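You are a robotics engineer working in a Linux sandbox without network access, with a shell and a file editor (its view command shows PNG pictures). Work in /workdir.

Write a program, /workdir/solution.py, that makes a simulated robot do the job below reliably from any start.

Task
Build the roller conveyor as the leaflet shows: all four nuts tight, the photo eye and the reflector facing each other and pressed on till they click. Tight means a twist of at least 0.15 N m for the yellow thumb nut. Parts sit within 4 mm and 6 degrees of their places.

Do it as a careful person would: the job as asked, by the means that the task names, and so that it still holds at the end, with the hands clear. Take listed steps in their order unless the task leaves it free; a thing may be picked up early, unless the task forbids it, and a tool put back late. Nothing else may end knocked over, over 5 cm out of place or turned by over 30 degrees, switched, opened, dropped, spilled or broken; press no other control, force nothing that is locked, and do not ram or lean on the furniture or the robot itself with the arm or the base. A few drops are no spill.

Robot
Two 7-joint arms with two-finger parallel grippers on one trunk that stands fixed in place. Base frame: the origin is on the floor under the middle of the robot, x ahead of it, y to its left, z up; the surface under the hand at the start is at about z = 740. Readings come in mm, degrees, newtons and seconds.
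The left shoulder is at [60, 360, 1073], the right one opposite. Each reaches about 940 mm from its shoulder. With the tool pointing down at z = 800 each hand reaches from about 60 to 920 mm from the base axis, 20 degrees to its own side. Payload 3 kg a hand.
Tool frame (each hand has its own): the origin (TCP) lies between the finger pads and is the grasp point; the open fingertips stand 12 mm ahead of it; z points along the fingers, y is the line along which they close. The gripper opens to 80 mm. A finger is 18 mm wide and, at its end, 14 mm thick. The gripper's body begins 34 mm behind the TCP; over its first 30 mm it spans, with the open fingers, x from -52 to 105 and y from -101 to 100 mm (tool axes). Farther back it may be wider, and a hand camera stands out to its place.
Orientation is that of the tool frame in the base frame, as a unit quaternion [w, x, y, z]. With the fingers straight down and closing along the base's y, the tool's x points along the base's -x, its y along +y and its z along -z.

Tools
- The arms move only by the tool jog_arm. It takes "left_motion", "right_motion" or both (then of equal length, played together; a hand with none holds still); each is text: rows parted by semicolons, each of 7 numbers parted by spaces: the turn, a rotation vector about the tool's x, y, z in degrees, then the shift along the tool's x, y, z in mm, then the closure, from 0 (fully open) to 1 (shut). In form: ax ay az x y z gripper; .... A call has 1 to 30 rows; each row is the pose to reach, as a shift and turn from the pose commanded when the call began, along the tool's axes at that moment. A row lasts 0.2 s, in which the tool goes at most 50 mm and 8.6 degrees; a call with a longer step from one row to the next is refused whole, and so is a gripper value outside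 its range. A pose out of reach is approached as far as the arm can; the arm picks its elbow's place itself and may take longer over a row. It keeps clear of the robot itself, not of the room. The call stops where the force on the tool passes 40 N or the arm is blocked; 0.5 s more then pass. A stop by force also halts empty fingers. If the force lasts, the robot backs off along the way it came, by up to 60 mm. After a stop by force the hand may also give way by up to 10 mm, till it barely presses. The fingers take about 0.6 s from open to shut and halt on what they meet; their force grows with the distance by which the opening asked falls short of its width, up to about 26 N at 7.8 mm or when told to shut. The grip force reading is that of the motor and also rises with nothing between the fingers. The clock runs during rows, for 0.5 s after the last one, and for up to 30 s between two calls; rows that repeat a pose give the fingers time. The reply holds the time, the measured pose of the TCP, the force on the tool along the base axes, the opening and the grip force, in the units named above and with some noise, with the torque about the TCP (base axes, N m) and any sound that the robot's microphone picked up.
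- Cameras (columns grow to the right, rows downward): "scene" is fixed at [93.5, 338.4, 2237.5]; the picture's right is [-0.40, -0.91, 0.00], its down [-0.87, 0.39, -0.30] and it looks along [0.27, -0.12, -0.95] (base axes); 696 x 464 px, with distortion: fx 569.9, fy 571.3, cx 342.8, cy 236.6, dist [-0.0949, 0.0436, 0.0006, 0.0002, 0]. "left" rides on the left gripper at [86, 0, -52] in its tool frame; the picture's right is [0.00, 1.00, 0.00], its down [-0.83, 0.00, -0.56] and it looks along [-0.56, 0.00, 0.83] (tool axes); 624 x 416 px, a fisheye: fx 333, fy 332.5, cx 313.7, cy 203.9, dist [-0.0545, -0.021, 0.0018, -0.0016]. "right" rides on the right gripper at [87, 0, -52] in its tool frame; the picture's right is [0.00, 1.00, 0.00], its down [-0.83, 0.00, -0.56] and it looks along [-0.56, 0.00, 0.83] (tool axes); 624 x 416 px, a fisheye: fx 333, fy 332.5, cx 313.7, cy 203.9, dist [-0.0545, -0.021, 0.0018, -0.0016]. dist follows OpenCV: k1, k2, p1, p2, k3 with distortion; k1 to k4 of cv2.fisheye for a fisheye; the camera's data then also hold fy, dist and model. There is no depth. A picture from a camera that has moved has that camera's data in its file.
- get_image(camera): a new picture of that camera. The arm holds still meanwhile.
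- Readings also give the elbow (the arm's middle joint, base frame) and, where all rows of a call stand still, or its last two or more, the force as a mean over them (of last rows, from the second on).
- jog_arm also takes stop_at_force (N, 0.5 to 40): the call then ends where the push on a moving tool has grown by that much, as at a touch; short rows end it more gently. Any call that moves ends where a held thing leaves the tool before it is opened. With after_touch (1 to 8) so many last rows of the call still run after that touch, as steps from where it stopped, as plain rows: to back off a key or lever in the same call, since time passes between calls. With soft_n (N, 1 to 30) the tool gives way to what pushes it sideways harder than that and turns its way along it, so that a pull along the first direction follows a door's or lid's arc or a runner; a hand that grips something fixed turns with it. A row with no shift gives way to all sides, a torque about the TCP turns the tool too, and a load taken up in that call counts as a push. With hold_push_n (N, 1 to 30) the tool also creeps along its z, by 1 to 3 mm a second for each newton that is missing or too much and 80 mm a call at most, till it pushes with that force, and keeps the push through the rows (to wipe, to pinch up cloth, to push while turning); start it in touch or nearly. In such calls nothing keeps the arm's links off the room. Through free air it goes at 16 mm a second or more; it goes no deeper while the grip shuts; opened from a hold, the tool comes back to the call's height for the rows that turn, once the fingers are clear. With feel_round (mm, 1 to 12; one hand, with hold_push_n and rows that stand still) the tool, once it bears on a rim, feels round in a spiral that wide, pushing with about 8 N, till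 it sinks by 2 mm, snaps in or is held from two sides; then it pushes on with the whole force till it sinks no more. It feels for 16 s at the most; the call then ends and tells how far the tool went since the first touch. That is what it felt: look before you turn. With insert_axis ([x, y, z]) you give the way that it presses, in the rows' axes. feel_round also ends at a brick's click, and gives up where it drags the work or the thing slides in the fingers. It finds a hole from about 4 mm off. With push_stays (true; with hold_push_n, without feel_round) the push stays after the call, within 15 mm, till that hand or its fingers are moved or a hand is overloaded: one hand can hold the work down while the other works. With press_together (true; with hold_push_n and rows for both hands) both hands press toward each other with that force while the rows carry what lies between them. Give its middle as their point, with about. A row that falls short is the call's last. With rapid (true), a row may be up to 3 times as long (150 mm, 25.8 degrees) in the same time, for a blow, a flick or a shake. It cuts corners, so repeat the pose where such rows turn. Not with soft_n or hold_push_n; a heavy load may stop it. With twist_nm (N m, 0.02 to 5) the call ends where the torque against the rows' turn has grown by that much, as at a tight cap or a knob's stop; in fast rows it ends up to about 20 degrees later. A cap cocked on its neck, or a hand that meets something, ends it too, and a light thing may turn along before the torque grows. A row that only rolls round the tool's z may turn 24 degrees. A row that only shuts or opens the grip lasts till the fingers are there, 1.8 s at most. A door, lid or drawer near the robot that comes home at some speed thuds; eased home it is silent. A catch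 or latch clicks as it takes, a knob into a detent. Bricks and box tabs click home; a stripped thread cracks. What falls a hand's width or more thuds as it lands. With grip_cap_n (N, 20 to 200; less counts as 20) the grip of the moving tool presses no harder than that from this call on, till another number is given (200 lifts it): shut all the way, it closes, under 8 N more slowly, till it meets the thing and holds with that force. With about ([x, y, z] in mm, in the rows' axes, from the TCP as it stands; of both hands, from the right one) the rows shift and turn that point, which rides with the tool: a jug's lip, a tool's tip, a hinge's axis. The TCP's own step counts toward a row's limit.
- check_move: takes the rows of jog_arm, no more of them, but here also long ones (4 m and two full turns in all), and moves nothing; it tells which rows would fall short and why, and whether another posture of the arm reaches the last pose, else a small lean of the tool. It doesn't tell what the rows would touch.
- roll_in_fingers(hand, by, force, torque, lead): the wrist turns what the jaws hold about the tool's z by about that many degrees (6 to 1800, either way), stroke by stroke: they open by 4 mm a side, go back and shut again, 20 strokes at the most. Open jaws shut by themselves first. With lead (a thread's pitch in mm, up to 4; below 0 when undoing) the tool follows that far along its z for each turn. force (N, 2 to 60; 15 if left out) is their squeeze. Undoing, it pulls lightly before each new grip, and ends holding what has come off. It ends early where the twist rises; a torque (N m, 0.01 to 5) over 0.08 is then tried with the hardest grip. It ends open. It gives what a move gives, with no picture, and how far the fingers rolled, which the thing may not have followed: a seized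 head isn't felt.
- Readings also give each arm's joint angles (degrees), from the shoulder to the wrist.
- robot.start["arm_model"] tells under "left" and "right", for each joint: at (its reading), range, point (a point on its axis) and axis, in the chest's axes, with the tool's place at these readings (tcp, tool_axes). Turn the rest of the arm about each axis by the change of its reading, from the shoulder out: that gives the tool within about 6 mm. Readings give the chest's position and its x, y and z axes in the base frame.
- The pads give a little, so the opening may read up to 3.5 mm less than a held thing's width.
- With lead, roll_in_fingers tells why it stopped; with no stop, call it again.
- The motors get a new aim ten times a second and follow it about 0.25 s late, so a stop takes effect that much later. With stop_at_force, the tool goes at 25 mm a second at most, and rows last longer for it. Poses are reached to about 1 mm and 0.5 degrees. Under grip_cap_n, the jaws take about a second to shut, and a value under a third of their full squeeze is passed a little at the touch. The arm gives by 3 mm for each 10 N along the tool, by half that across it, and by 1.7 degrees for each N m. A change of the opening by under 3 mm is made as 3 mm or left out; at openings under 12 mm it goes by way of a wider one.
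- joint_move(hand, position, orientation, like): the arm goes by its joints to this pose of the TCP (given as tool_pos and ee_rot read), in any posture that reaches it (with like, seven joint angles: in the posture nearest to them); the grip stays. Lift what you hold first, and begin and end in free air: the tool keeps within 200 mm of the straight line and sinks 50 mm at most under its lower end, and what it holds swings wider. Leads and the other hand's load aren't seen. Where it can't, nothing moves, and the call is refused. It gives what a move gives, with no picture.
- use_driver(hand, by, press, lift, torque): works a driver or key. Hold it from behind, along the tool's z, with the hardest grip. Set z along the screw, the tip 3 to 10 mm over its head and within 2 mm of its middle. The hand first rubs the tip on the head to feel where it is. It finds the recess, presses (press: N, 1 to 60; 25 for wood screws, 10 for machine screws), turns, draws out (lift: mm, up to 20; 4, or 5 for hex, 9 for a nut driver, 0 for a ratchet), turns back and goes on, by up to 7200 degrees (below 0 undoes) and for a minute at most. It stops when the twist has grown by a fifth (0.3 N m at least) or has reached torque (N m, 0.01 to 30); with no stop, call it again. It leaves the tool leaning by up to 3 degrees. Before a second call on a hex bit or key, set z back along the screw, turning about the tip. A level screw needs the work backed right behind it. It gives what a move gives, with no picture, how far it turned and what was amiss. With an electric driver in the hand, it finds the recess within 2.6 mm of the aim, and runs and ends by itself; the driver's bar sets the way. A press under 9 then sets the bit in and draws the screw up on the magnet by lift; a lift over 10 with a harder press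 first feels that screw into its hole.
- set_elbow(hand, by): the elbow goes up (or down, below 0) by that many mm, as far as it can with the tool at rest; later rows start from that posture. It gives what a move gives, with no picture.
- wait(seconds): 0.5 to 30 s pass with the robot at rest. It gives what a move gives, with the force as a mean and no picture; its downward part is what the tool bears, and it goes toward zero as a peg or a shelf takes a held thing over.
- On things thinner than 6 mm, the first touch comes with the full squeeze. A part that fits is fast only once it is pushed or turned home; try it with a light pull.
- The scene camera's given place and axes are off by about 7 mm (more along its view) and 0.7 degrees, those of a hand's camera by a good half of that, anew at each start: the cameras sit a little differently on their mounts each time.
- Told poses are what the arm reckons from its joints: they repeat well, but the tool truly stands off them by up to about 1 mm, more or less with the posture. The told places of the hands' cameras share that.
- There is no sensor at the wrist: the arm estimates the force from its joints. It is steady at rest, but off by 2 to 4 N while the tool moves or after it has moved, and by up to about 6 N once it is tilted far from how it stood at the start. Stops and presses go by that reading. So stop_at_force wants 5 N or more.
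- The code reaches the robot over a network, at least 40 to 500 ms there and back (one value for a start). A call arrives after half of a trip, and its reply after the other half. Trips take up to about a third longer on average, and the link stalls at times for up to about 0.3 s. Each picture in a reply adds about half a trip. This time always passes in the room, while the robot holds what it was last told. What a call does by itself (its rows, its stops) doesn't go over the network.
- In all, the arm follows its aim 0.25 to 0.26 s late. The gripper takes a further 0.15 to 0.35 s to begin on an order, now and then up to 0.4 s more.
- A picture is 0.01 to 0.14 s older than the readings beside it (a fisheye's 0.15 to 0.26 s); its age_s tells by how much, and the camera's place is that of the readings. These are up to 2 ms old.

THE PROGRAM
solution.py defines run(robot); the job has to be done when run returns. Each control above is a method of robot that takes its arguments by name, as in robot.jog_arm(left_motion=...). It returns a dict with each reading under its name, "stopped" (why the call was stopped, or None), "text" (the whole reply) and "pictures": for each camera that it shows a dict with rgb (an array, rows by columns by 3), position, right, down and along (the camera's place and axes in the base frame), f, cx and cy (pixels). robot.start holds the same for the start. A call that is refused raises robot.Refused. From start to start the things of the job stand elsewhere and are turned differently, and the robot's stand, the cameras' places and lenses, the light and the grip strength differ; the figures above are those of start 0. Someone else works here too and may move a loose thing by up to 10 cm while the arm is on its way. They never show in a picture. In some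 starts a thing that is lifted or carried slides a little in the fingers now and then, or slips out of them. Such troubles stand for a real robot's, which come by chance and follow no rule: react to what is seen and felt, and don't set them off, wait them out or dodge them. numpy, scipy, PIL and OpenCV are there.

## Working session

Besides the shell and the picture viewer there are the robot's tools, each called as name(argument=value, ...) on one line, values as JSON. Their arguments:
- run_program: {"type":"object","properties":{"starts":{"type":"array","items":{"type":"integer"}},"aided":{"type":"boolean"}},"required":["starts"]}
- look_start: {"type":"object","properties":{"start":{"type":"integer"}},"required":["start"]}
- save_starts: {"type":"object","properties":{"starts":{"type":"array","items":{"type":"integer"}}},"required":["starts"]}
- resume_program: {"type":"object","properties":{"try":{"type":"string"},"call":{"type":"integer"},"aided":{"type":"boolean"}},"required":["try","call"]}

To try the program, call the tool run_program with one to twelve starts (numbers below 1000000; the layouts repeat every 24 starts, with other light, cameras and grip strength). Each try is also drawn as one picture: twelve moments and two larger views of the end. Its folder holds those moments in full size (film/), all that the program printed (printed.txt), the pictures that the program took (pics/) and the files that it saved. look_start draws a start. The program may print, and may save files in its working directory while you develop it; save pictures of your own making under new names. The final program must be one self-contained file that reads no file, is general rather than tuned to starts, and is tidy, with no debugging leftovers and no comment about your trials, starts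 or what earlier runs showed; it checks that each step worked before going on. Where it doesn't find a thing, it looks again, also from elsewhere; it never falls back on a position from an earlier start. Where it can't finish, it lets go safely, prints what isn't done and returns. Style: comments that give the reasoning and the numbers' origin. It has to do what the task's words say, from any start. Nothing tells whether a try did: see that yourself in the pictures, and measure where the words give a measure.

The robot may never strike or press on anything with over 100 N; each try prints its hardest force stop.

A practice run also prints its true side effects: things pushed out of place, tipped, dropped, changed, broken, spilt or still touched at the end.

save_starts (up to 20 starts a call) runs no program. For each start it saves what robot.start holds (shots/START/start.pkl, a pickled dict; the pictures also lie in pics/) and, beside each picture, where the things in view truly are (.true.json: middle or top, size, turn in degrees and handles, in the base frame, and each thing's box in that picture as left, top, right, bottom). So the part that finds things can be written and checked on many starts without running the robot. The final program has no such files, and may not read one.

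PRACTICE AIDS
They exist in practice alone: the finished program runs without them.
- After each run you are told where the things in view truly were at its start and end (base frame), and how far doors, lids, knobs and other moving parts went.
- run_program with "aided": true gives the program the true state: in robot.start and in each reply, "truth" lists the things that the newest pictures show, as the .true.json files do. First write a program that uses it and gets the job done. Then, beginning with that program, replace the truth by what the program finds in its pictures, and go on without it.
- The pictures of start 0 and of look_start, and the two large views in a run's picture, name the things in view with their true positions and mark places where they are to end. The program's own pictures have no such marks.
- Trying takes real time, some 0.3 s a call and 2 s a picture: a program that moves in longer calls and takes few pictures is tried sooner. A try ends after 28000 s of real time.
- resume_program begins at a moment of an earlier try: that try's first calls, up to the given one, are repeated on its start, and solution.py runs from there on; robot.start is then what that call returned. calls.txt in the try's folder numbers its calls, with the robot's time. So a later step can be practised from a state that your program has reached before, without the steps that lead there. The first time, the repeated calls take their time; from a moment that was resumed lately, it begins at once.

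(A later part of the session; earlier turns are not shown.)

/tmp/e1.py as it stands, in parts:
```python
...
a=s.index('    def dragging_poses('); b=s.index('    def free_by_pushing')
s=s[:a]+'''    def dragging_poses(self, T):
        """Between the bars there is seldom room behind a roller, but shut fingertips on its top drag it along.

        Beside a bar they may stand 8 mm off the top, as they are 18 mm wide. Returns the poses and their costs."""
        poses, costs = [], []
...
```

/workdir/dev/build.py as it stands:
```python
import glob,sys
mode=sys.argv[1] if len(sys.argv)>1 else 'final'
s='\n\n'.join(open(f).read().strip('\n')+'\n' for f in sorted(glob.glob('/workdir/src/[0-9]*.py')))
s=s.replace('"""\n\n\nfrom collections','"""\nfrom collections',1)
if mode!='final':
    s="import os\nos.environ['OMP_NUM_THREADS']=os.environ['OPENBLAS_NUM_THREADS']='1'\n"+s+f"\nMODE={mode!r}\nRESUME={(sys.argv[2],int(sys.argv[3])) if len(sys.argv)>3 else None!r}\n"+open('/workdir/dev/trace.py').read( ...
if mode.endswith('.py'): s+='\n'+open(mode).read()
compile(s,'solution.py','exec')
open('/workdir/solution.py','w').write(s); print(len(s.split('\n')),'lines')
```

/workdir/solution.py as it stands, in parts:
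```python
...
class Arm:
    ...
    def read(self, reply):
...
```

```bash
cd /workdir; cat src/60_planner.py
```

```text
PARK = {"left": pose((380, 420, 1100), hand_down(0, -10)), "right": pose((380, -370, 1100), hand_down(0, -10))}
GROUND = Boxes([box((-2000, 2000), (-2000, 2000), (BENCH - 200, BENCH))])
COLUMNS = Boxes(box((-100, 150), (y - 90, y + 90), (BENCH, 1160)) for y in (-360, 360))      # under the shoulders
FINGER_PLAY = 6.0       # the least by which the fingers open wider than a part that they come down on


class Site:
    """What is known of the bench and the things on it."""

    def __init__(self):
        self.plate = self.bench = self.steps = None
        self.loose, self.mounted = [], []
        # Until they are found, the frame counts as a layer all over the bench and the leaflet as its far part.
        self.frame = Boxes([box((0, 1200), (-900, 900), (BENCH, 860))])
        self.tall = Boxes([box((780, 1200), (-900, 900), (BENCH, 1005))])
        self.walls = Boxes()
        self.lost = []          # things that have gone from their places
        self.doubts = []        # spots round which things may not lie as they are noted

    def things(self, *but):
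        return self.frame + self.tall + all_boxes(t for t in self.loose + self.mounted if t not in but)

    def screens(self):
        """What stands high enough to hide other things."""
        return self.frame + self.tall + all_boxes(t for t in self.loose + self.mounted if t.T[2, 3] > BENCH + 40)

    def obstacles(self, *but):
        return self.things(*but) + self.walls + COLUMNS

    def around(self, arm, below=15):
        """What an arm's links may meet: the tall things, and the other arm where it waits, with some room below."""
        other = PARK["right" if arm.side == "left" else "left"]
        return self.tall + self.walls + Boxes([box((-330, 115), (-110, 110), (-below, 330))]).moved(pose(other[:3, 3]))

    def inset(self, points):
        """How far points lie within the bench's edges."""
        T, half = self.bench
        return (half - np.abs(apply(inv(T), points)))[..., :2].min(-1)

    def strike_off(self, thing):
        self.loose.remove(thing)
        self.lost.append(thing)
        thing.sought = False

    def note(self, thing):
        """Adds a find. If one of its kind has gone, this is taken to be that one, with its failures."""
        lost = [other for other in self.lost if other.kind is thing.kind]
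        if lost:
            former = min(lost, key=lambda other: apart(other.T, thing.T)[0])
            self.lost.remove(former)
            thing.misses = former.misses
        self.loose.append(thing)

    def has_room(self, kind, T):
        """Whether a thing can have its middle there: on the bench, and not within another thing."""
        others = all_boxes(t for t in self.loose + self.mounted if (t.kind is TRAY) == (kind is TRAY))
        return self.inset(T[:3, 3]) > 0 and (others + self.tall).gap(T[:3, 3]) > 4

    def empty_seats(self):
        """In working order: the sort of part, its seat, and all the seats of that step."""
        return [(kind, seat, seats) for kind, seats in self.steps for seat in seats if not self.occupant(seat)]

    def occupant(self, seat):
        return next((thing for thing in self.mounted if apart(thing.T, self.plate @ seat)[0] < 1), None)

    def missing(self):
        return {kind: kind.count - sum(t.kind is kind for t in self.loose + self.mounted) for kind in PARTS + (TRAY,)}


Carry = namedtuple("Carry", "cost thing arm width take target")     # take: the hand's pose; target: the part's
Handover = namedtuple("Handover", "cost thing arm width take hands")
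Push = namedtuple("Push", "cost thing arm start stroke")


class Planner:
    """Chooses grips and pushes. Everything stands on the bench, so a free pose is free from above too."""

    def __init__(self, site, arms):
        self.site, self.arms = site, arms
        self.dice = np.random.default_rng(0)

    def effort(self, arm, poses):
        """A cost for the arm's posture at each pose; infinite where it doesn't reach or has no room."""
        costs = np.full(len(poses), np.inf)
        wrist = poses[:, :3, 3] - 207 * poses[:, :3, 2] - arm.kin.shoulder
        # With the elbow folded the wrist stays 315 mm from the shoulder, and it has to pass there as it rises.
        near = np.flatnonzero((norm(wrist) < 830) & (norm(np.maximum(wrist, (-1e3, -1e3, 0))) > 315))
        if len(near):
            q, reached = arm.kin.solve(poses[near])
            # An arm that worked under the other one could not rise from there.
            costs[near] = np.where(reached & (arm.kin.gap(q, self.site.around(arm, 360)) > 10), arm.kin.strain(q), np.inf)
        return costs

    def holds(self, kind, T, obstacles, usable=True, least=1.5, seated=False):
        """For each arm and each of the kind's grips: the cost of holding a part at the pose T, and the hand's pose."""
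        H = T @ kind.twins[:, None] @ kind.grips
        cost = np.where((lean(H) < 62) & usable, kind.costs + (lean(H) / 45) ** 2, np.inf)
        own = kind.shape.boxes.moved(T) + GROUND
        for width in set(kind.widths):
            mine = np.isfinite(cost) & (kind.widths == width)
            # The seats leave little room by design, but there the hand's place is known best.
            hand = hand_boxes(width + (2 if seated else FINGER_PLAY))
            room = hand.clearance(H[mine], obstacles, 8.0)
            free = room > (0.5 if seated else least)
            free[free] = hand.clearance(H[mine][free], own, 2.0) > (0.5 if seated else 1.4)
            cost[mine] += np.where(free, (0.5 if seated else 3) * (1 - room / 8) ** 2, np.inf)
        some, grips, result = np.isfinite(cost), np.arange(len(kind.grips)), {}
        for arm in self.arms:
            total = cost.copy()
            total[some] += self.effort(arm, H[some])
            result[arm] = total.min(0), H[total.argmin(0), grips]
        return result

    def seat_holds(self, kind, seat):
        T = self.site.plate @ seat
        there = [thing for thing in self.site.loose if thing.kind is kind and apart(thing.T, T)[0] < 10]
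        return self.holds(kind, T, self.site.obstacles(*there), kind.mounts, seated=True)

    def bench_holds(self, kind, R, usable=True):
        """Like seat_holds, for setting a part down in the turn R somewhere on the open bench."""
        H = kind.lying(R) @ kind.twins[:, None] @ kind.grips
        clear = np.any([hand_boxes(30).clearance(poses, GROUND, 2.0) > 1.4 for poses in H], 0) & usable
        return {arm: (np.where(clear, kind.costs + 5, np.inf), H[0]) for arm in self.arms}

    def takes(self, thing, T, obstacles):
        draw = way_out(thing.kind, T, obstacles)
        if draw is not None and draw.any():         # the hand needs room all along that way
            obstacles = sum((obstacles.near(T[:3, 3], 250).moved(pose(-s * draw)) for s in (0.3, 0.6, 1)), obstacles)
        return self.holds(thing.kind, T, obstacles, draw is not None, 1.5 + min(thing.misses, 4))

    def link(self, thing, takes, puts):
        """The cheapest way to take a thing and put it down with one arm in one grip, or None."""
        costs = np.array([takes[arm][0] + puts[arm][0] - thing.kind.costs for arm in self.arms])
        a, k = self.choose(costs, thing)
        if not np.isfinite(costs[a, k]):
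            return None
        take, put = takes[self.arms[a]][1][k], puts[self.arms[a]][1][k]
        return Carry(costs[a, k] + thing.misses, thing, self.arms[a], thing.kind.widths[k], take, put @ inv(take) @ thing.T)

    def choose(self, costs, thing):
        """The cheapest arm and way; after failures partly by chance, so that the same is not tried for ever."""
        luck = self.dice.random(costs.shape) + self.dice.random((len(costs), 1))
        return np.unravel_index((costs + max(thing.misses - 1, 0) * luck).argmin(), costs.shape)

    def worth(self, thing, T, obstacles, seat=None):
        """The cost of taking a thing at the pose T, and of mounting it: 5 more if that needs a change of grip."""
        takes = self.takes(thing, T, obstacles)
        taking = min(costs.min() for costs, _ in takes.values())
        direct = self.link(thing, takes, seat) if seat else None
        return min(direct.cost if direct else np.inf, taking + (5 if seat else 0))

    def free_places(self, kind, obstacles, away_from=None, rests=None):
        """Spot by spot, the best first: the poses in which a part could lie there on the open bench."""
        site = self.site
        spots = sheet(pose((*site.plate[:2, 3], BENCH + 5), site.plate[:3, :3]),
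                      np.arange(-300, 301, 15.0), np.arange(-510, 511, 15.0)).reshape(-1, 3)
        spots = spots[(site.inset(spots) > 45) & (away_from.boxes().gap(spots) > 150 if away_from else True)]
        room = np.minimum(obstacles.gap(spots), site.inset(spots) - 10)
        # Open ground is best, and near the frame both arms reach.
        merit = np.where(room > 32, np.minimum(room, 75) / 25 - norm(spots - site.plate[:3, 3]) / 200, -np.inf)
        yaws = range(0, 360 if kind in SENSORS or rests else 30 if kind is NUT else 180, 30)
        rests = rests or (kind.rests[:2] + [UPRIGHT] if kind in SENSORS else kind.rests[:1])
        turns = [site.plate[:3, :3] @ rot(Z, yaw) @ rest for rest, yaw in product(rests, yaws)]
        while np.isfinite(merit).any():
            spot = spots[merit.argmax()]
            merit[norm(spots - spot) < 60] = -np.inf
            poses = np.array([kind.lying(R, *spot[:2]) for R in turns])
            free = kind.shape.boxes.clearance(poses, obstacles) > 15
            if away_from:
                free &= kind.shape.boxes.clearance(poses, away_from.boxes(), 141.0) > 140
            yield [T for T in poses[free] if site.inset(apply(T, kind.corners)).min() > 25]

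    def set_aside(self, thing, seat=None, away_from=None, rests=None):
        """Carries a thing to a free spot: one from which it can be mounted, or one out of another's way."""
        kind, obstacles = thing.kind, self.site.obstacles(thing)
        takes = self.takes(thing, thing.T, obstacles)
        usable = np.isfinite(np.minimum(*(costs for costs, _ in takes.values())))
        best = None
        for tried, poses in zip(range(14 * usable.any()), self.free_places(kind, obstacles, away_from, rests)):
            if best and best.cost < 4 + tried:
                break
            for T in poses:
                carry = self.link(thing, takes, self.holds(kind, T, obstacles, usable, 4.0))
                if not carry or (best and carry.cost > best.cost):
                    continue
                onward = self.link(thing, self.holds(kind, settled(kind, T), obstacles, least=5.0), seat) if seat else None
                if onward or not seat:
                    best = cheapest([best, carry._replace(cost=carry.cost + (onward.cost if onward else 0))])
        return best

    def turn_over(self, thing, seat):
        """A move for a thing that lies so that no single change of grip would do."""
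        kind, up = thing.kind, thing.T[2, 2]
        if kind in SENSORS:     # once it stands, any post is in reach
            return self.set_aside(thing, self.bench_holds(kind, UPRIGHT, kind.mounts))
        # Low over the bench the hand can turn through 75 degrees; a nut drops through the last 15 by itself.
        if kind is NUT and up < 0.9:
            return (self.set_aside(thing, seat, rests=[rot(Y, 15)])
                    or self.set_aside(thing, self.bench_holds(kind, rot(Y, 15)), rests=[rot(Y, 105)]))
        if kind in (RAIL, STOP) and abs(up) < 0.5:
            # No grip allows a quarter turn about its length, so it goes from hand to hand.
            return cheapest(Handover(costs[k] + cost, thing, arm, kind.widths[k], H[k], hands)
                            for arm, (costs, H) in self.takes(thing, thing.T, self.site.obstacles(thing)).items()
                            for k in np.flatnonzero(np.isfinite(costs)) for cost, hands in self.meetings(arm, kind, k))
        return None

    def meetings(self, giver, kind, k):
        """Ways to pass on a part held in its grip k: a cost, and the poses of both hands, each leaning to its side."""
        arms = sorted(self.arms, key=lambda arm: arm is not giver)
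        seconds = inv(kind.grips[k]) @ (kind.twins[:, None] @ kind.grips[lean(kind.grips) < 1]).reshape(-1, 4, 4)
        seconds = seconds[hand_boxes(kind.widths[0] + 14).clearance(seconds, hand_boxes(kind.widths[k] + 12)) > 1]
        for yaw, roll, second in product((0, -20, 20), (-45, 45), seconds):
            first = pose((self.site.plate[0, 3] - 130, 0, 960), hand_down(yaw) @ rot(X, roll))
            hands = first, first @ second
            if all(lean(T) < 50 and T[1, 2] * arm.kin.shoulder[1] < 0 for arm, T in zip(arms, hands)):
                yield sum(self.effort(arm, T[None])[0] for arm, T in zip(arms, hands)) + norm(second[:3, 3]) / 50, hands

    def resting_place(self, arm):
        """A pose on the open bench into which the arm can bring its load as it holds it now."""
        thing, obstacles = arm.load, self.site.obstacles(arm.load)
        hand = hand_boxes(arm.width + FINGER_PLAY)
        for poses in self.free_places(thing.kind, obstacles):
            targets = (np.reshape(poses, (-1, 1, 4, 4)) @ thing.kind.twins).reshape(-1, 4, 4)
            hands = targets @ inv(arm.grip)
            costs = self.effort(arm, hands) + (lean(hands) / 30) ** 2
            costs[(hand.clearance(hands, obstacles, 6.0) < 5) | (hand.clearance(hands, GROUND, 1.0) < 0.5)] = np.inf
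            # After a failure some spots are passed over, as an unseen thing may lie in the best one.
            if costs.min(initial=np.inf) < 6 and self.dice.random() * (1 + thing.misses) < 1.5:
                return targets[costs.argmin()]
        return thing.T

    def pushes(self, thing, T, obstacles):
        """For each side of a part at the pose T, the pushes that are free, from the shortest to the longest."""
        kind, hand, least = thing.kind, hand_boxes(0), 1.0 + 0.5 * min(thing.misses, 3)
        lengths = np.array([12, 24, 36, 50, 65, 80, 100, 120, 145, 170, 200.0])
        own = kind.shape.boxes.moved(T) + GROUND
        for yaw in range(0, 360, 45 if kind is NUT else 90):
            D = level_frame(T) @ pose(R=rot(Z, yaw))
            way = D[:3, 0]
            # The part may graze things on its way. A roller also slides along a tray; the others would drag that along.
            places = np.array([shifted(T, length * way) for length in np.r_[0, lengths]])
            room = kind.shape.boxes.clearance(places, obstacles, 1.0)
            free = room[1:] > min(room[0], 0) * (kind in ROLLERS) - 2.5
            free &= [self.site.inset(apply(P, kind.corners)).min() > 20 for P in places[1:]]
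            if not free[0]:
                continue
            bulk = kind.bulk if kind is NUT else np.abs(D[:3, :3].T @ T[:3, :3]) @ kind.bulk
            starts, costs = pushing_poses(*bulk.round(1))
            starts = D @ starts
            good = hand.clearance(starts, obstacles, 2.6) > least
            good[good] = hand.clearance(starts[good], own, 1.1) > 1
            good[good] = hand.clearance(shifted_all(starts[good], 3 * way), own, 0.0) > -0.5
            starts, costs = starts[good], costs[good]
            if kind in ROLLERS and yaw % 180 == 0:
                starts, costs = map(np.concatenate, zip((starts, costs), self.dragging_poses(T)))
                good = hand.clearance(starts, obstacles, 2.6) > least
                starts, costs = starts[good], costs[good]
            efforts = np.array([self.effort(arm, starts) for arm in self.arms])
            best = np.argsort(costs + efforts.min(0))[:40]
            starts, costs, efforts = starts[best], costs[best], efforts[:, best]
            room, side = headroom(starts, obstacles), []
            for length in lengths[:np.cumprod(free).sum()]:
                ends = shifted_all(starts, (length + 3) * way)
                room = np.minimum(room, hand.clearance(ends, obstacles, 6.0))
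                efforts = np.maximum(efforts, [self.effort(arm, ends) for arm in self.arms])
                total = np.where(room > least, costs + efforts + 2 * (1 - room / 6) ** 2 + length / 80, np.inf)
                if not np.isfinite(total).any():
                    break
                a, k = self.choose(total, thing)
                side.append(Push(total[a, k] + thing.misses, thing, self.arms[a], starts[k], (length + 3) * way))
            yield side

    def dragging_poses(self, T):
        """Between the bars there is seldom room behind a roller, but shut fingertips on its top drag it along.

        Beside a bar they may stand 8 mm off the top, as they are 18 mm wide. Returns the poses and their costs."""
        poses, costs = [], []
        for x, aside in product(range(-40, 41, 8), (0, -8, 8)):
            top = apply(T, (x, 0, 0)) + aside * level_frame(T)[:3, 1] + (11 + 12) * Z
            if abs(T[2, 0]) < 0.05 and over_plate(pose(top), self.site.frame):
                for yaw, skew in product(range(0, 360, 90), (0, -6, 6)):
                    poses.append(pose(top, self.site.plate[:3, :3] @ hand_down(yaw + skew)))
                    costs.append(2 + abs(aside) / 8 + abs(skew) / 12)
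        return np.reshape(poses, (-1, 4, 4)), costs

    def free_by_pushing(self, thing, obstacles, seat=None, stages=1):
        """The first of the pushes after which the thing can be gripped, or None. It pushes on from so many stages."""
        options, reached = [], [(thing.T, None)]
        for T, first in islice(reached, stages):
            for side in self.pushes(thing, T, obstacles):
                plans = [(shifted(T, push.stroke - 3 * unit(push.stroke)),
                          first._replace(cost=first.cost + push.cost) if first else push) for push in side]
                reached += [plan for plan in plans[::-3] if all(apart(plan[0], P)[0] > 11 for P, _ in reached)]
                for there, push in plans:
                    rest = self.worth(thing, there, obstacles, seat)
                    options.append(push._replace(cost=push.cost + rest))
                    if rest < 2:
                        break
            if cheapest(options):
                break
        return cheapest(options)

    def next_move(self, things, seat_pose):
        """What to do next to get one of the things into the seat, and whether that move mounts it."""
        site, kind = self.site, things[0].kind
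        seat = self.seat_holds(kind, seat_pose)
        direct = cheapest(self.link(t, self.takes(t, t.T, site.obstacles(t)), seat) for t in things)
        if direct and direct.cost < 7:
            return direct, True
        move = cheapest(self.set_aside(t, seat) for t in things)
        turn = not move and not direct and cheapest(self.turn_over(t, seat) for t in things)
        if turn:
            return turn, False
        if not move or move.cost > 9:
            for thing in things:
                obstacles = site.obstacles(thing)
                push = self.free_by_pushing(thing, obstacles, seat)
                if push and push.cost < self.worth(thing, thing.T, obstacles, seat):    # or it might go to and fro
                    move = cheapest([move, push])
        if direct and (not move or direct.cost < move.cost + 3):
            return direct, True
        return move, False

    def precaution(self, kind, seats):
        """A move that frees a thing which would be much harder to get once the parts of this step are in their seats."""
        site = self.site
        parts = [t for t in site.loose if t.kind is not TRAY]
        now = site.obstacles(*parts)
        later = now + all_boxes(Thing(kind, site.plate @ S) for S in seats)
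        for thing in parts:
            trouble = self.trouble(thing, later)
            if trouble > 7 and trouble > self.trouble(thing, now) + 4:
                move = self.set_aside(thing) or self.free_by_pushing(thing, site.obstacles(thing)) or self.make_room([thing])
                if move:
                    return move
        return None

    def trouble(self, thing, obstacles):
        """The cost of getting hold of a thing, after a push if need be."""
        cost = self.worth(thing, thing.T, obstacles)
        return cost if np.isfinite(cost) else (self.free_by_pushing(thing, obstacles) or [np.inf])[0]

    def make_room(self, things):
        """A move for things that can be neither gripped as they should be nor pushed free as they lie."""
        site = self.site
        move = cheapest(self.set_aside(thing, rests=thing.kind.rests) for thing in things)
        if move:        # any grip will do to get one into the open
            return move
        pairs = [(min(thing.gap_to(other), other.gap_to(thing)), thing, other)
                 for thing in things for other in site.loose if other is not thing and other.kind is not TRAY]
        pairs = [pair[1:] for pair in sorted(pairs, key=lambda pair: pair[0]) if pair[0] < 130]
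        for thing, other in pairs:
            move = np.isfinite(self.trouble(thing, site.obstacles(thing, other))) and self.set_aside(other, away_from=thing)
            if move:
                return move
        for thing in things:
            move = move or self.free_by_pushing(thing, site.obstacles(thing), stages=30)
        for thing, other in pairs:
            move = move or self.set_aside(other, away_from=thing)
        for _, other in pairs:
            if not np.isfinite(self.worth(other, other.T, site.obstacles(other))):
                move = move or self.free_by_pushing(other, site.obstacles(other))
        return move

    def poke(self, thing, count=15000):
        """The last resort: a short push wherever the shut fingers get at a thing, best away from the frame's middle.

        Spots and slants are drawn by chance. How the thing then turns or rolls is not foreseen, but looked at."""
        site, dice, hand = self.site, self.dice, hand_boxes(0)
        own, obstacles = thing.boxes(), site.obstacles(thing)
        axes = [heading(T[:3, 0]) + 90 * k for T in (site.plate, level_frame(thing.T)) for k in range(4)]
        angles = np.c_[dice.choice(axes, count), dice.uniform(-25, 25, count), dice.uniform(-45, 45, count)]
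        angles[:, 1] *= dice.integers(2, size=count)        # half of them square on, which suits the frame's gaps
        ways = Rotation.from_rotvec(np.radians(angles[:, :1]) * Z).apply(X)
        wrists = np.array([hand_down(yaw) for yaw in range(0, 360, 90)])[dice.integers(4, size=count)]
        starts = np.tile(np.eye(4), (count, 1, 1))
        starts[:, :3, :3] = Rotation.from_euler("ZXY", angles, degrees=True).as_matrix() @ wrists
        tips = apply(thing.T, dice.uniform(-1, 1, (count, 3)) * (thing.kind.bulk - 3))
        tips[:, 2] = np.maximum(tips[:, 2], 2 * thing.T[2, 3] - tips[:, 2])     # there is more room at its upper half
        starts[:, :3, 3] = tips - 12 * starts[:, :3, 2]
        for _ in range(12):         # from within the thing, the fingertips draw back till they stand 2 mm behind it
            starts[:, :3, 3] -= (2 - hand.clearance(starts, own, 2.0))[:, None] * ways
        good = hand.clearance(starts, obstacles + own + GROUND, 2.0) > 1.2
        good[good] = headroom(starts[good], obstacles + own) > 1.2
        options, lengths = [], np.arange(7.0, 30, 2)
        for start, way in zip(starts[good][:600], ways[good]):
            ends = np.array([shifted(start, length * way) for length in lengths])
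            length = (lengths * np.cumprod(hand.clearance(ends, obstacles, 2.0) > 1)).max()
            now, then = thing.kind.shape.boxes.clearance(np.array([thing.T, shifted(thing.T, 4 * way)]), obstacles, 0.0)
            if length and then > now - 2.5 and hand.clearance(ends[:1], own)[0] < -2:
                outward = unit((thing.T - site.plate)[:3, 3] * (1, 0.3, 0)) @ way
                options.append((dice.random() - 1.5 * outward - np.log(length), start, length * way))
        return cheapest(Push(cost + self.effort(arm, np.array([start, shifted(start, stroke)])).max() / 3,
                             thing, arm, start, stroke)
                        for cost, start, stroke in sorted(options, key=lambda option: option[0])[:20] for arm in self.arms)


def headroom(poses, obstacles):
    """The room that the shut hand has at each pose and on its way up from there: leaning, it may be under a bar."""
    return np.min([hand_boxes(0).clearance(shifted_all(poses, up * Z), obstacles, 6.0) for up in range(0, 50, 7)], 0)


def way_out(kind, T, obstacles):
    """The shortest draw along its length after which a part is free to be lifted; None if it stays under something."""
    way = level_frame(T)[:3, 0]
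    grazing = min(kind.shape.boxes.clearance(T[None], obstacles, 1.0)[0], 0) - 2.5
    for length in sorted(range(-90, 91, 15), key=abs):
        path = [shifted(T, share * length * way) for share in (0.3, 0.6, 1)]
        path += [shifted(path[-1], height * Z) for height in range(10, 80, 10)]
        if kind.shape.boxes.clearance(np.array(path), obstacles, 1.0).min() > grazing:
            return (length + 6 * np.sign(length)) * way
    return None


@cache
def pushing_poses(length, width, height):
    """Poses of the shut hand 3 mm behind a box of these half sizes, to push it along x, with their costs."""
    pads = np.array(list(product(np.linspace(-9, 9, 13), np.linspace(-14, 14, 15), np.linspace(-7, 12, 20))))
    slants = (0, -10, 10, -20, 20, -30, 30, -40, 40)
    poses, costs = [], []
    for yaw, sideways, forward in product(range(0, 360, 90), slants[:7], slants):
        R = rot(X, sideways) @ rot(Y, forward) @ hand_down(yaw)
        points = pads @ R.T
        # The least depth still clears the plate behind a rail; pushed higher up than it is long, a part tips.
        for depth in (d for d in (3.3, 6.5, 9.2, 17, 32) if 2 < 2 * height - d < 2 * length):
            up = height - depth - points[:, 2].min()
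            low = points[points[:, 2] + up < height]
            front = low[low[:, 0] > low[:, 0].max() - 1, 1]
            if np.ptp(front) > min(10, width):          # pushed at one point, it would turn
                poses.append(pose((-length - 3 - low[:, 0].max(), -(front.min() + front.max()) / 2, up), R))
                costs.append((sideways / 25) ** 2 + (forward / 40) ** 2 + 4 / depth)
    return np.array(poses).reshape(-1, 4, 4), np.array(costs)


def cheapest(moves):
    return min((move for move in moves if move and np.isfinite(move.cost)), key=lambda move: move.cost, default=None)


def shifted_all(poses, d):
    return pose(d) @ poses
```

```bash
cd /workdir; cat src/65_pilot.py src/70_lookout.py
```

```text
class Pilot:
    """Takes the hands through free air. One arm works at a time while the other waits at its side."""

    def __init__(self, site, arms):
        self.site, self.arms = site, arms

    def travel(self, arm, T):
        self.park(*(other for other in self.arms if other is not arm))
        self.fly(arm, T)

    def park(self, *arms):
        for arm in sorted(arms, key=lambda arm: abs(arm.T[1, 3])):
            if apart(arm.T, PARK[arm.side])[0] > 10:
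                self.fly(arm, PARK[arm.side])

    def fly(self, arm, T):
        """Straight up, across at the lowest height that is clear, and straight down to T."""
        site = self.site
        # If need be, it leaves it to the robot to keep one arm off the other.
        for around, level, inward in product((site.around(arm), site.tall + site.walls), range(860, 1141, 40), (0, 100)):
            up, over = raised(arm.aim, level), raised(T, level)
            # Beside a wall or the leaflet the hand first draws in, to have room for turning.
            start, end = (shifted(P, inward * unit(((480, 0, 0) - P[:3, 3]) * (1, 1, 0))) for P in (up, over))
            sides = np.array([shifted(P, share * (Q - P)[:3, 3])
                              for P, Q in ((up, start), (over, end)) for share in (0, 0.3, 0.6, 1)])
            if not self.is_clear(arm, sides, around):
                continue
            (first,), _ = arm.kin.solve(start[None], arm.q)
            last, reached = arm.kin.solve(np.array([end, over]))
            if not (reached.all() and self.hops(arm, first, last[0], around)):
                continue
            self.straight(arm, up, start)
            hops = self.hops(arm, arm.q, last[0], around)
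            if hops:
                for q in hops[1:-1]:
                    arm.swing(arm.kin.poses(q[None])[0], q)
                arm.swing(end, last[0])
                return self.straight(arm, over, T)
        raise Setback(f"the {arm.side} arm has no free way")

    @staticmethod
    def straight(arm, *poses):
        for T in poses:
            if apart(arm.aim, T)[0] > 0.5:
                arm.move(T, 150)

    def is_clear(self, arm, poses, around):
        body = arm.body()
        return (body.clearance(poses, self.site.things(arm.load), 18.0).min() > 17
                and body.clearance(poses, around + COLUMNS, 1.0).min() > 0)

    def hops(self, arm, first, last, around):
        """Postures from the first to the last between which the arm swings freely; none if it cannot."""
        # At most 60 degrees a joint keep the arm close to the path that was checked.
        count = int(np.abs((last - first) * (1, 1, 1, 1, 1, 1, 0.5)).max() / 60) + 1
        route = np.linspace(first, last, count * (2 if arm.load else 1) + 1)
        if arm.load:        # a load is best kept on the straight line, not swung out toward the bench's edge
            poses = arm.kin.poses(route)
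            poses[:, :3, 3] = np.linspace(poses[0, :3, 3], poses[-1, :3, 3], len(poses))
            between, reached = arm.kin.solve(poses[1:-1], route[1:-1])
            if reached.all() and np.abs(between - route[1:-1]).max() < 30:
                route[1:-1] = between
        path = np.vstack([np.linspace(a, b, int(np.abs(b - a).max() / 3) + 2) for a, b in zip(route, route[1:])])
        free = arm.kin.gap(path, around).min() > -10 and self.is_clear(arm, arm.kin.poses(path), around)
        return list(route) if free else []
class Lookout:
    """Keeps the site up to date by the hand cameras."""

    def __init__(self, site, arms, planner, pilot):
        self.site, self.arms, self.planner, self.pilot = site, arms, planner, pilot
        self.dice = np.random.default_rng(0)

    def look_from(self, arm, place, yaw, pitch):
        """A picture with the hand at this place, or as much nearer to its shoulder as its reach asks."""
        back = unit((arm.kin.shoulder - place) * (1, 1, 0))
        poses = np.array([pose(place + d * back, hand_down(yaw, pitch)) for d in range(0, 161, 20)])
        self.pilot.travel(arm, poses[np.argmax(self.planner.effort(arm, poses) < 4)])
        return arm.look()

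    def look_at(self, point, earlier=(), distance=270.0, facing=Z):
        """A picture of a point from as near the direction `facing` as may be, and unlike the earlier ones."""
        site, choices = self.site, []
        turns = np.array([pose(R=hand_down(yaw, pitch) @ rot(X, side))
                          for yaw in range(-150, 181, 30) for pitch in (-27, -14, 0, 14) for side in (-16, 0, 16)])
        sight = rot(Y, -27) @ Z             # the clear middle of the picture, between its rim and the fingers
        toward = -turns[:, :3, :3] @ sight
        cost = (np.degrees(np.arccos(np.clip(toward @ facing, -1, 1))) / 20) ** 2
        for view in earlier:
            cost += 12 * np.exp(-(norm(toward - unit(view.eye - point)) / 0.3) ** 2)
        around = point + 15 * np.array([X, -X, Y, -Y]) + 10 * Z
        screens = site.screens().near(point, distance)
        cost += [10 * screens.hide(point + distance * d, around).mean() for d in toward]
        for arm in self.arms:
            poses = pose(point) @ turns @ pose(-arm.mount[:3, 3] - distance * sight)
            free = np.flatnonzero(hand_boxes(80).clearance(poses, site.obstacles(), 30.0) > 25) if not arm.load else []
            # Turning the hand and calling on the other arm take time.
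            way = norm(poses[free, :3, 0] - arm.T[:3, 0]) / 3 + (apart(arm.T, PARK[arm.side])[0] < 10)
            choices += zip(cost[free] + way + self.planner.effort(arm, poses[free]), poses[free], [arm] * len(free))
        cost, T, arm = min(choices, key=lambda choice: choice[0], default=(np.inf, None, None))
        if not np.isfinite(cost):
            return []
        self.pilot.travel(arm, T)
        if arm.width < 70:
            arm.fingers(80)
        return [arm.look()]

    def take_bearings(self):
        """Finds the frame, the bench and the leaflet, sets the cameras right, and reads the leaflet."""
        site, views = self.site, []
        self.pilot.park(*self.arms)
        site.plate = self.find_frame()
        site.tall = Boxes([box((160, 500), (-500, 500), (-PLATE_LEVEL, 255))]).moved(site.plate)
        x, y, _ = site.plate[:3, 3]
        for arm, side in zip(self.arms, (1, -1)):
            self.calibrate(arm, side)
            views += [self.look_from(arm, place, 0, pitch) for place, pitch in (
                ((x - 70, y, 970), -3), ((x + 70, y + 300 * side, 1090), -8), ((390, y + 300 * side, 1080), -25))]
        site.frame = frame_boxes().moved(site.plate)
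        self.measure_bench(views)
        for place in ((0, 0), (-60, 150), (-60, -150)):
            leaflet = find_leaflet(Chart(views, site.plate, BENCH, (60, 340), (-420, 420), site.frame), views, site.frame)
            if leaflet is not None:
                break
            views.append(self.look_from(self.arms[int(place[1] < 0)], (x + place[0], y + place[1], 1050), 0, 0))
        else:
            raise Setback("the leaflet was not found")
        site.tall = leaflet_boxes(leaflet)
        panel, tries = apply(leaflet, (-20, -135, 47)), []
        for _ in range(4):
            tries += self.look_at(panel, tries, 260, unit(Z - 0.7 * leaflet[:3, 0]))
            reading = tries and read_leaflet(tries[-1], leaflet)
            if reading:
                site.steps = leaflet_steps(*reading)
                return
        raise Setback("the leaflet could not be read")

    def find_frame(self):
        for place in ((620, 0), (480, 0), (560, 250), (560, -250)):
            plate, score = find_plate(self.look_from(self.arms[int(place[1] < 0)], (*place, 1080), 0, -18))
            if score > 0.3:
                return pose(plate[:3, 3], rot(Z, heading(plate[:3, 0])))
        raise Setback("the frame was not found")

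    def calibrate(self, arm, side):
        """Sights the plate from five turns of the hand: it seems to wander by the camera's error on its mount."""
        site, views, seen = self.site, [], []
        for ahead, yaw, pitch in ((20, 0, -22), (-40, -70, 0), (-40, 0, 0), (-40, 70, 0), (-112, 0, 18),
                                  (-20, -35, -12), (-20, 35, -12), (-70, 0, 8)):
            view = self.look_from(arm, (site.plate[0, 3] + ahead, site.plate[1, 3] + 20 * side, 945), yaw, pitch)
            plate, score = find_plate(view)
            views.append(view)
            if score > 0.3 and apart(plate, site.plate)[0] < 25:
                seen.append((view.T, plate))
            if len(seen) >= 4 and len(views) >= 5:
                break
        else:
            raise Setback(f"the {arm.side} camera does not show the plate")
        for _ in range(2):
            plate, error = fit_mount(seen)
            arm.mount = arm.mount @ error
            for view in views:
                view.T = view.T @ error
            seen = [(view.T, T) for view in views for T in [register(view, plate)[0]] if T is not None] or seen
        arm.neutral = camera_shade(views, plate)
        if arm is self.arms[0]:
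            site.plate = pose((*plate[:2, 3], BENCH + PLATE_LEVEL), plate[:3, :3])
        offset = site.plate[:3, 3] - plate[:3, 3]
        arm.bias, arm.T, arm.aim = arm.bias + offset, shifted(arm.T, offset), shifted(arm.aim, offset)

    def measure_bench(self, views):
        """The blue top's outline. Walls rise behind it and on its right; on its left stands another bench."""
        site = self.site
        chart = Chart(views, site.plate, BENCH, (-450, 560), (-760, 760), site.frame)
        blue = ndimage.binary_opening(chart.shows(BENCH_BLUE) > 0.2, iterations=3)
        (near, far), (right, left) = (axis[blue.sum(k) > 40][[0, -1]] for axis, k in ((chart.xs, 1), (chart.ys, 0)))
        middle, half = box((near, far), (right, left), (0, 0))
        site.bench = chart.frame @ middle, half
        site.walls = Boxes([box((far - 12, far + 200), (right, left), (0, 1200)),
                            box((near - 600, far), (right - 200, right + 12), (0, 1200)),
                            box((near, far), (left + 70, left + 200), (0, 250))]).moved(chart.frame)

    def take_stock(self, scatter=0):
        """Goes over the whole bench in strips, and adds the things that are not yet known.

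        With a scatter (mm) the strips lie elsewhere, so that glare and cover fall on other things."""
        site, views, shift = self.site, [], self.dice.uniform(-scatter, scatter, 2)
        T, half = site.bench
        for strip, y in enumerate(np.linspace(half[1] - 125, 125 - half[1], 5)):
            for x in np.arange(110 - half[0], half[0] - 100, 215)[::(-1) ** strip]:
                point = apply(T, (x + shift[0], y + shift[1], 10))
                while site.tall.gap(point) < 25:            # draw back into the lane before the leaflet
                    point = point - 15 * T[:3, 0]
                views += self.look_at(point)
        self.add_things(views, T[:3, 3], half)

    def add_things(self, views, middle, half, level=13):
        """Searches the pictures for the missing things, at a level over the bench and within half sizes of a middle.

        The plate is left to the higher levels: a thing on the rollers could pass for one that lies under them."""
        site = self.site
        x, y, _ = apply(inv(site.plate), middle)
        screens = site.screens()
        chart = Chart(views, site.plate, BENCH + level, (x - half[0], x + half[0]), (y - half[1], y + half[1]), screens)
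        for kind in [kind for kind, count in site.missing().items() if count]:
            parts = all_boxes(t for t in site.loose if t.kind is not TRAY)
            spots = (spot for spot in likely_spots(chart, kind, parts)
                     if site.has_room(kind, shifted(spot, -5 * Z)) and (level > 13 or not over_plate(spot, screens)))
            for spot in islice(spots, 2 * site.missing()[kind] + 4):
                if site.missing()[kind]:
                    self.admit(kind, spot, views, screens + parts if kind is TRAY else screens)

    def admit(self, kind, spot, views, screens):
        """Notes the thing that shows at a spot. A faint or odd find has to show well in closer pictures too."""
        T, score = self.identify(kind, spot, views, screens)
        odd = self.site.lost and (laid_flat(kind, T, screens) is None or over_plate(T, screens))
        if score > 0.55 and (score < 0.72 or odd):
            earlier, views = best_views(views, T[:3, 3], screens, 1), []
            for _ in range(3 if self.site.lost else 2):
                views += self.look_at(T[:3, 3], earlier + views, 230)
            T, score = self.identify(kind, level_frame(T), views, screens)
        if score > 0.7:
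            self.site.note(Thing(kind, right_way_round(kind, T, views, screens)))

    def identify(self, kind, spot, views, screens):
        """The pose that a thing of this kind has at a spot, among those in which it can lie, and its score."""
        site, boxes = self.site, kind.shape.boxes

        def possible(T):
            return site.has_room(kind, T) and not holes_through(boxes.moved(T), views, site.plate)

        T, score = recognise(kind, spot, views, screens)
        if not possible(T) or boxes.clearance(T[None], site.frame)[0] < -6:
            score = 0.0
        if (score < 0.8 or over_plate(T, screens)) and any(thing.kind is kind for thing in site.lost):
            fallen, merit = recognise_fallen(kind, spot, views, screens)
            # It has to rest on something, or in a slot. With its freedom this fit also finds more where there is nothing.
            rests = abs(boxes.clearance(fallen[None], site.things() + GROUND)[0] + 2) < 12
            if merit - 0.06 > score and rests and possible(fallen):
                return fallen, merit - 0.06
        return T, score

    def search(self):
        """Looks for the things that have gone: from above their last places, from round about, and on the frame."""
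        site = self.site
        for thing in [thing for thing in site.lost if not thing.sought]:
            thing.sought, views = True, []
            for reach, angle in ((0, 0), (0, 0), (130, 0), (130, 90), (130, 180), (130, 270)):
                point = np.r_[thing.T[:2, 3], BENCH + 10] + rot(Z, angle) @ X * reach
                if thing in site.lost and site.inset(point) > -40:
                    views += self.look_at(point, views if not reach else ())
                    if len(views) > 1:
                        self.add_things(views, thing.T[:3, 3], (300, 300))
            if thing in site.lost and site.frame.gap(thing.T[:3, 3]) < 250:
                self.search_frame()

    def search_frame(self):
        """Looks at the frame from above and then, if need be, from both sides under its bars."""
        site, views = self.site, []
        above = [((0, y, BAR_TOP), Z) for y in (120, 40, -40, -120)]
        aslant = [((40 * s, y * s, 12), unit(Z + 0.8 * s * X)) for s in (-1, 1) for y in (-110, 0, 110)]
        for looks in (above, aslant):
            for point, facing in looks if site.lost else ():
                views += self.look_at(apply(site.plate, point), (), 260, facing)
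            for level in (98, 84, 66, 45, 24):      # on the rails, the rollers or the bars, leaning, and on the plate
                if site.lost and views:
                    self.add_things(views, site.plate[:3, 3], (130, 210), level)

    def refresh(self, views, spot, reach, wanted=None):
        """Fits anew the loose things round a spot, and strikes off those that are gone or have plainly moved.

        The one that is wanted next has to fit; for the others it will do that their colours show."""
        site = self.site
        for thing in [t for t in site.loose if t.boxes().gap(spot) < reach and not any(t is arm.load for arm in self.arms)]:
            kind, screens = thing.kind, site.things(thing, *(t for t in site.loose if t.kind is TRAY))
            if kind.shape.exposure(views[-1], thing.T, screens) < 0.35:
                continue
            shows = kind.shape.likeness(views[-1:], thing.T, screens, shaded=True) > 0.5
            T, score = settle_on(kind, thing.T, views, screens, 2.0, 0.4)
            if score < 0.72 or len(views) > 1 and not shows:
                T, score = settle_on(kind, thing.T, views[-1:], screens, 6.0, 0.4)
            if score > 0.62 and apart(T, thing.T)[0] < 8:
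                thing.T = T
            elif kind is not TRAY and (score > 0.62 or not shows or thing is wanted):
                site.strike_off(thing)

    def review(self, spot):
        """Checks the things round a spot where something unforeseen has happened."""
        views = self.look_at(np.r_[spot[:2], BENCH + 10])
        if views:
            self.refresh(views, spot, 170)

    def faces_backward(self, thing):
        """Whether a sensor faces the other way than noted. From above that hardly shows, so it looks from both sides."""
        if thing.kind not in SENSORS:
            return False
        views = [view for side in (1, -1) for view in self.look_at(thing.T[:3, 3], (), 230, unit(Z + side * thing.T[:3, 0]))]
        screens = self.site.things(thing, *(t for t in self.site.loose if t.kind is TRAY))
        T, _ = settle_on(thing.kind, thing.T, views, screens, 2.0, 1.0)
        return facing_votes(thing.kind, T, views, screens) < -0.2       # each of the two views gives about 0.5

    def sight_load(self, arm, view):
        """Fits the held thing, if it shows. The pads centre and square it, but between them it may slide or turn."""
        near, far = (fit(arm.load.kind.shape, view.tool @ arm.grip, [view], [slide, 0.4, slide, 0.2, turn, 0.3],
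                         view.tool[:3, :3], trust=0.6) for slide, turn in ((0.8, 0.7), (4, 6)))
        T, score = far if far[1] > near[1] + 0.05 else near
        if score > 0.55:
            arm.grip = inv(view.tool) @ T
        return score > 0.55

    def sight_frame(self, view, otherwise):
        """The frame as it stands to the hand in this posture, with the arm's own error in it."""
        plate, _ = register(view, self.site.plate)
        return plate if plate is not None and apart(plate, self.site.plate)[0] < 5 else otherwise

    def sight_seat(self, thing, views):
        """Where a part that should be in its seat truly lies, and how well it shows there."""
        kind, screens = thing.kind, self.site.things(thing)
        doubt = [2, 2, 2, 0 if kind in ROLLERS else 2, 3, 0 if kind is NUT else 3]
        return fit(kind.shape, thing.T, views, doubt, thing.T[:3, :3], screens, 0.3)

    def check_seat(self, thing, views):
        """Makes sure that a mounted part sits within the task's 4 mm and 6 degrees, less the doubt of a picture.

        If it doesn't seem so even from two more sides, it counts as loose again."""
        site = self.site
        for more in range(3):
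            if more or not views:
                views = views + self.look_at(thing.T[:3, 3], views, 220)
            T, score = self.sight_seat(thing, views)
            shift, turn = apart(T, thing.T)
            if score > 0.6 and shift < 3 and turn < 4 and not self.faces_backward(thing):
                return
        site.mounted.remove(thing)
        site.loose.append(thing)
        thing.T = T
        if score < 0.6:
            site.strike_off(thing)
        raise Setback(f"the {thing.kind.name} does not sit in its place")
```

```bash
cd /workdir; python dev/build.py; python - <<'E'
import ast,re,collections
s=open('solution.py').read(); t=ast.parse(s)
defs=set()
for n in ast.walk(t):
    if isinstance(n,(ast.FunctionDef,ast.ClassDef)): defs.add(n.name)
    if isinstance(n,ast.alias): defs.add((n.asname or n.name).split('.')[0])
for n in t.body:
    if isinstance(n,ast.Assign):
        for x in ast.walk(n):
            if isinstance(x,ast.Name) and isinstance(x.ctx,ast.Store): defs.add(x.id)
uses=collections.Counter()
for n in ast.walk(t):
    if isinstance(n,ast.Name) and isinstance(n.ctx,ast.Load): uses[n.id]+=1
    if isinstance(n,ast.Attribute) and isinstance(n.ctx,ast.Load): uses[n.attr]+=1
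print('unused defs',[d for d in defs if not uses[d] and not d.startswith('__')])
attrs={n.attr for n in ast.walk(t) if isinstance(n,ast.Attribute) and isinstance(n.ctx,ast.Store)}
print('unused attrs',[a for a in attrs if not uses[a]])
for f in ast.walk(t):
    if isinstance(f,ast.FunctionDef):
        st={n.id for n in ast.walk(f) if isinstance(n,ast.Name) and isinstance(n.ctx,ast.Store)}|{a.arg for a in f.args.args}
        ld={n.id for n in ast.walk(f) if isinstance(n,ast.Name) and isinstance(n.ctx,ast.Load)}
        u=st-ld-{'_','self'}
        if u: print(f.name,u)
print(re.findall(r'.*\b(?:open\(|truth|os\.|debug|trial|aided)\b.*',s))
E
head -30 solution.py; tail -18 solution.py
```

```text
2387 lines
unused defs ['run']
unused attrs []
[]
"""Builds the roller conveyor as its leaflet shows.

How it goes about it:
1. It finds the frame by the hole grid of its plate. The grid also serves as a gauge for the two hand
   cameras, which sit a little differently on their mounts each time.
2. It reads from the leaflet which slots take the blue rollers and which post takes the reflector.
3. It goes over the bench and fits a model of each part to the pictures.
4. It mounts the parts in the leaflet's order: blue rollers, grey rollers, guide rails, thumb nuts,
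   end stop, reflector, photo eye. A part that is hemmed in or lies the wrong way is first pushed
   free, set aside or turned. Each part is looked at anew before it is gripped, sighted in the
   fingers over its seat, and checked there by sight, and by its twist or click.
5. After any surprise it puts down what it holds, looks again and plans anew.

Lengths are in mm, angles in degrees, forces in N. A pose is a 4 x 4 matrix, in the base frame
unless said otherwise.
"""
from collections import Counter, namedtuple
from contextlib import contextmanager, suppress
from functools import cache, cached_property
from itertools import islice, product

import numpy as np
import cv2
from scipy import ndimage
from scipy.optimize import least_squares
from scipy.spatial.transform import Rotation

X, Y, Z = np.eye(3)
CORNERS = np.array(list(product((-1, 1), repeat=3)))

            return step()
        except Setback as setback:
            reason = str(setback)
            print("Trying again:", reason)
    raise GivenUp(reason)


def run(robot):
    builder = Builder(robot)
    try:
        builder.build()
        print("The conveyor is built.")
    except GivenUp as reason:
        done = Counter(thing.kind for thing in builder.site.mounted)
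        left = [f"{kind.count - done[kind]} x {kind.name}" for kind in PARTS if done[kind] < kind.count]
        print(f"Not finished: {reason}. Not mounted:", ", ".join(left) or "nothing")
    finally:
        builder.stand_down()
```

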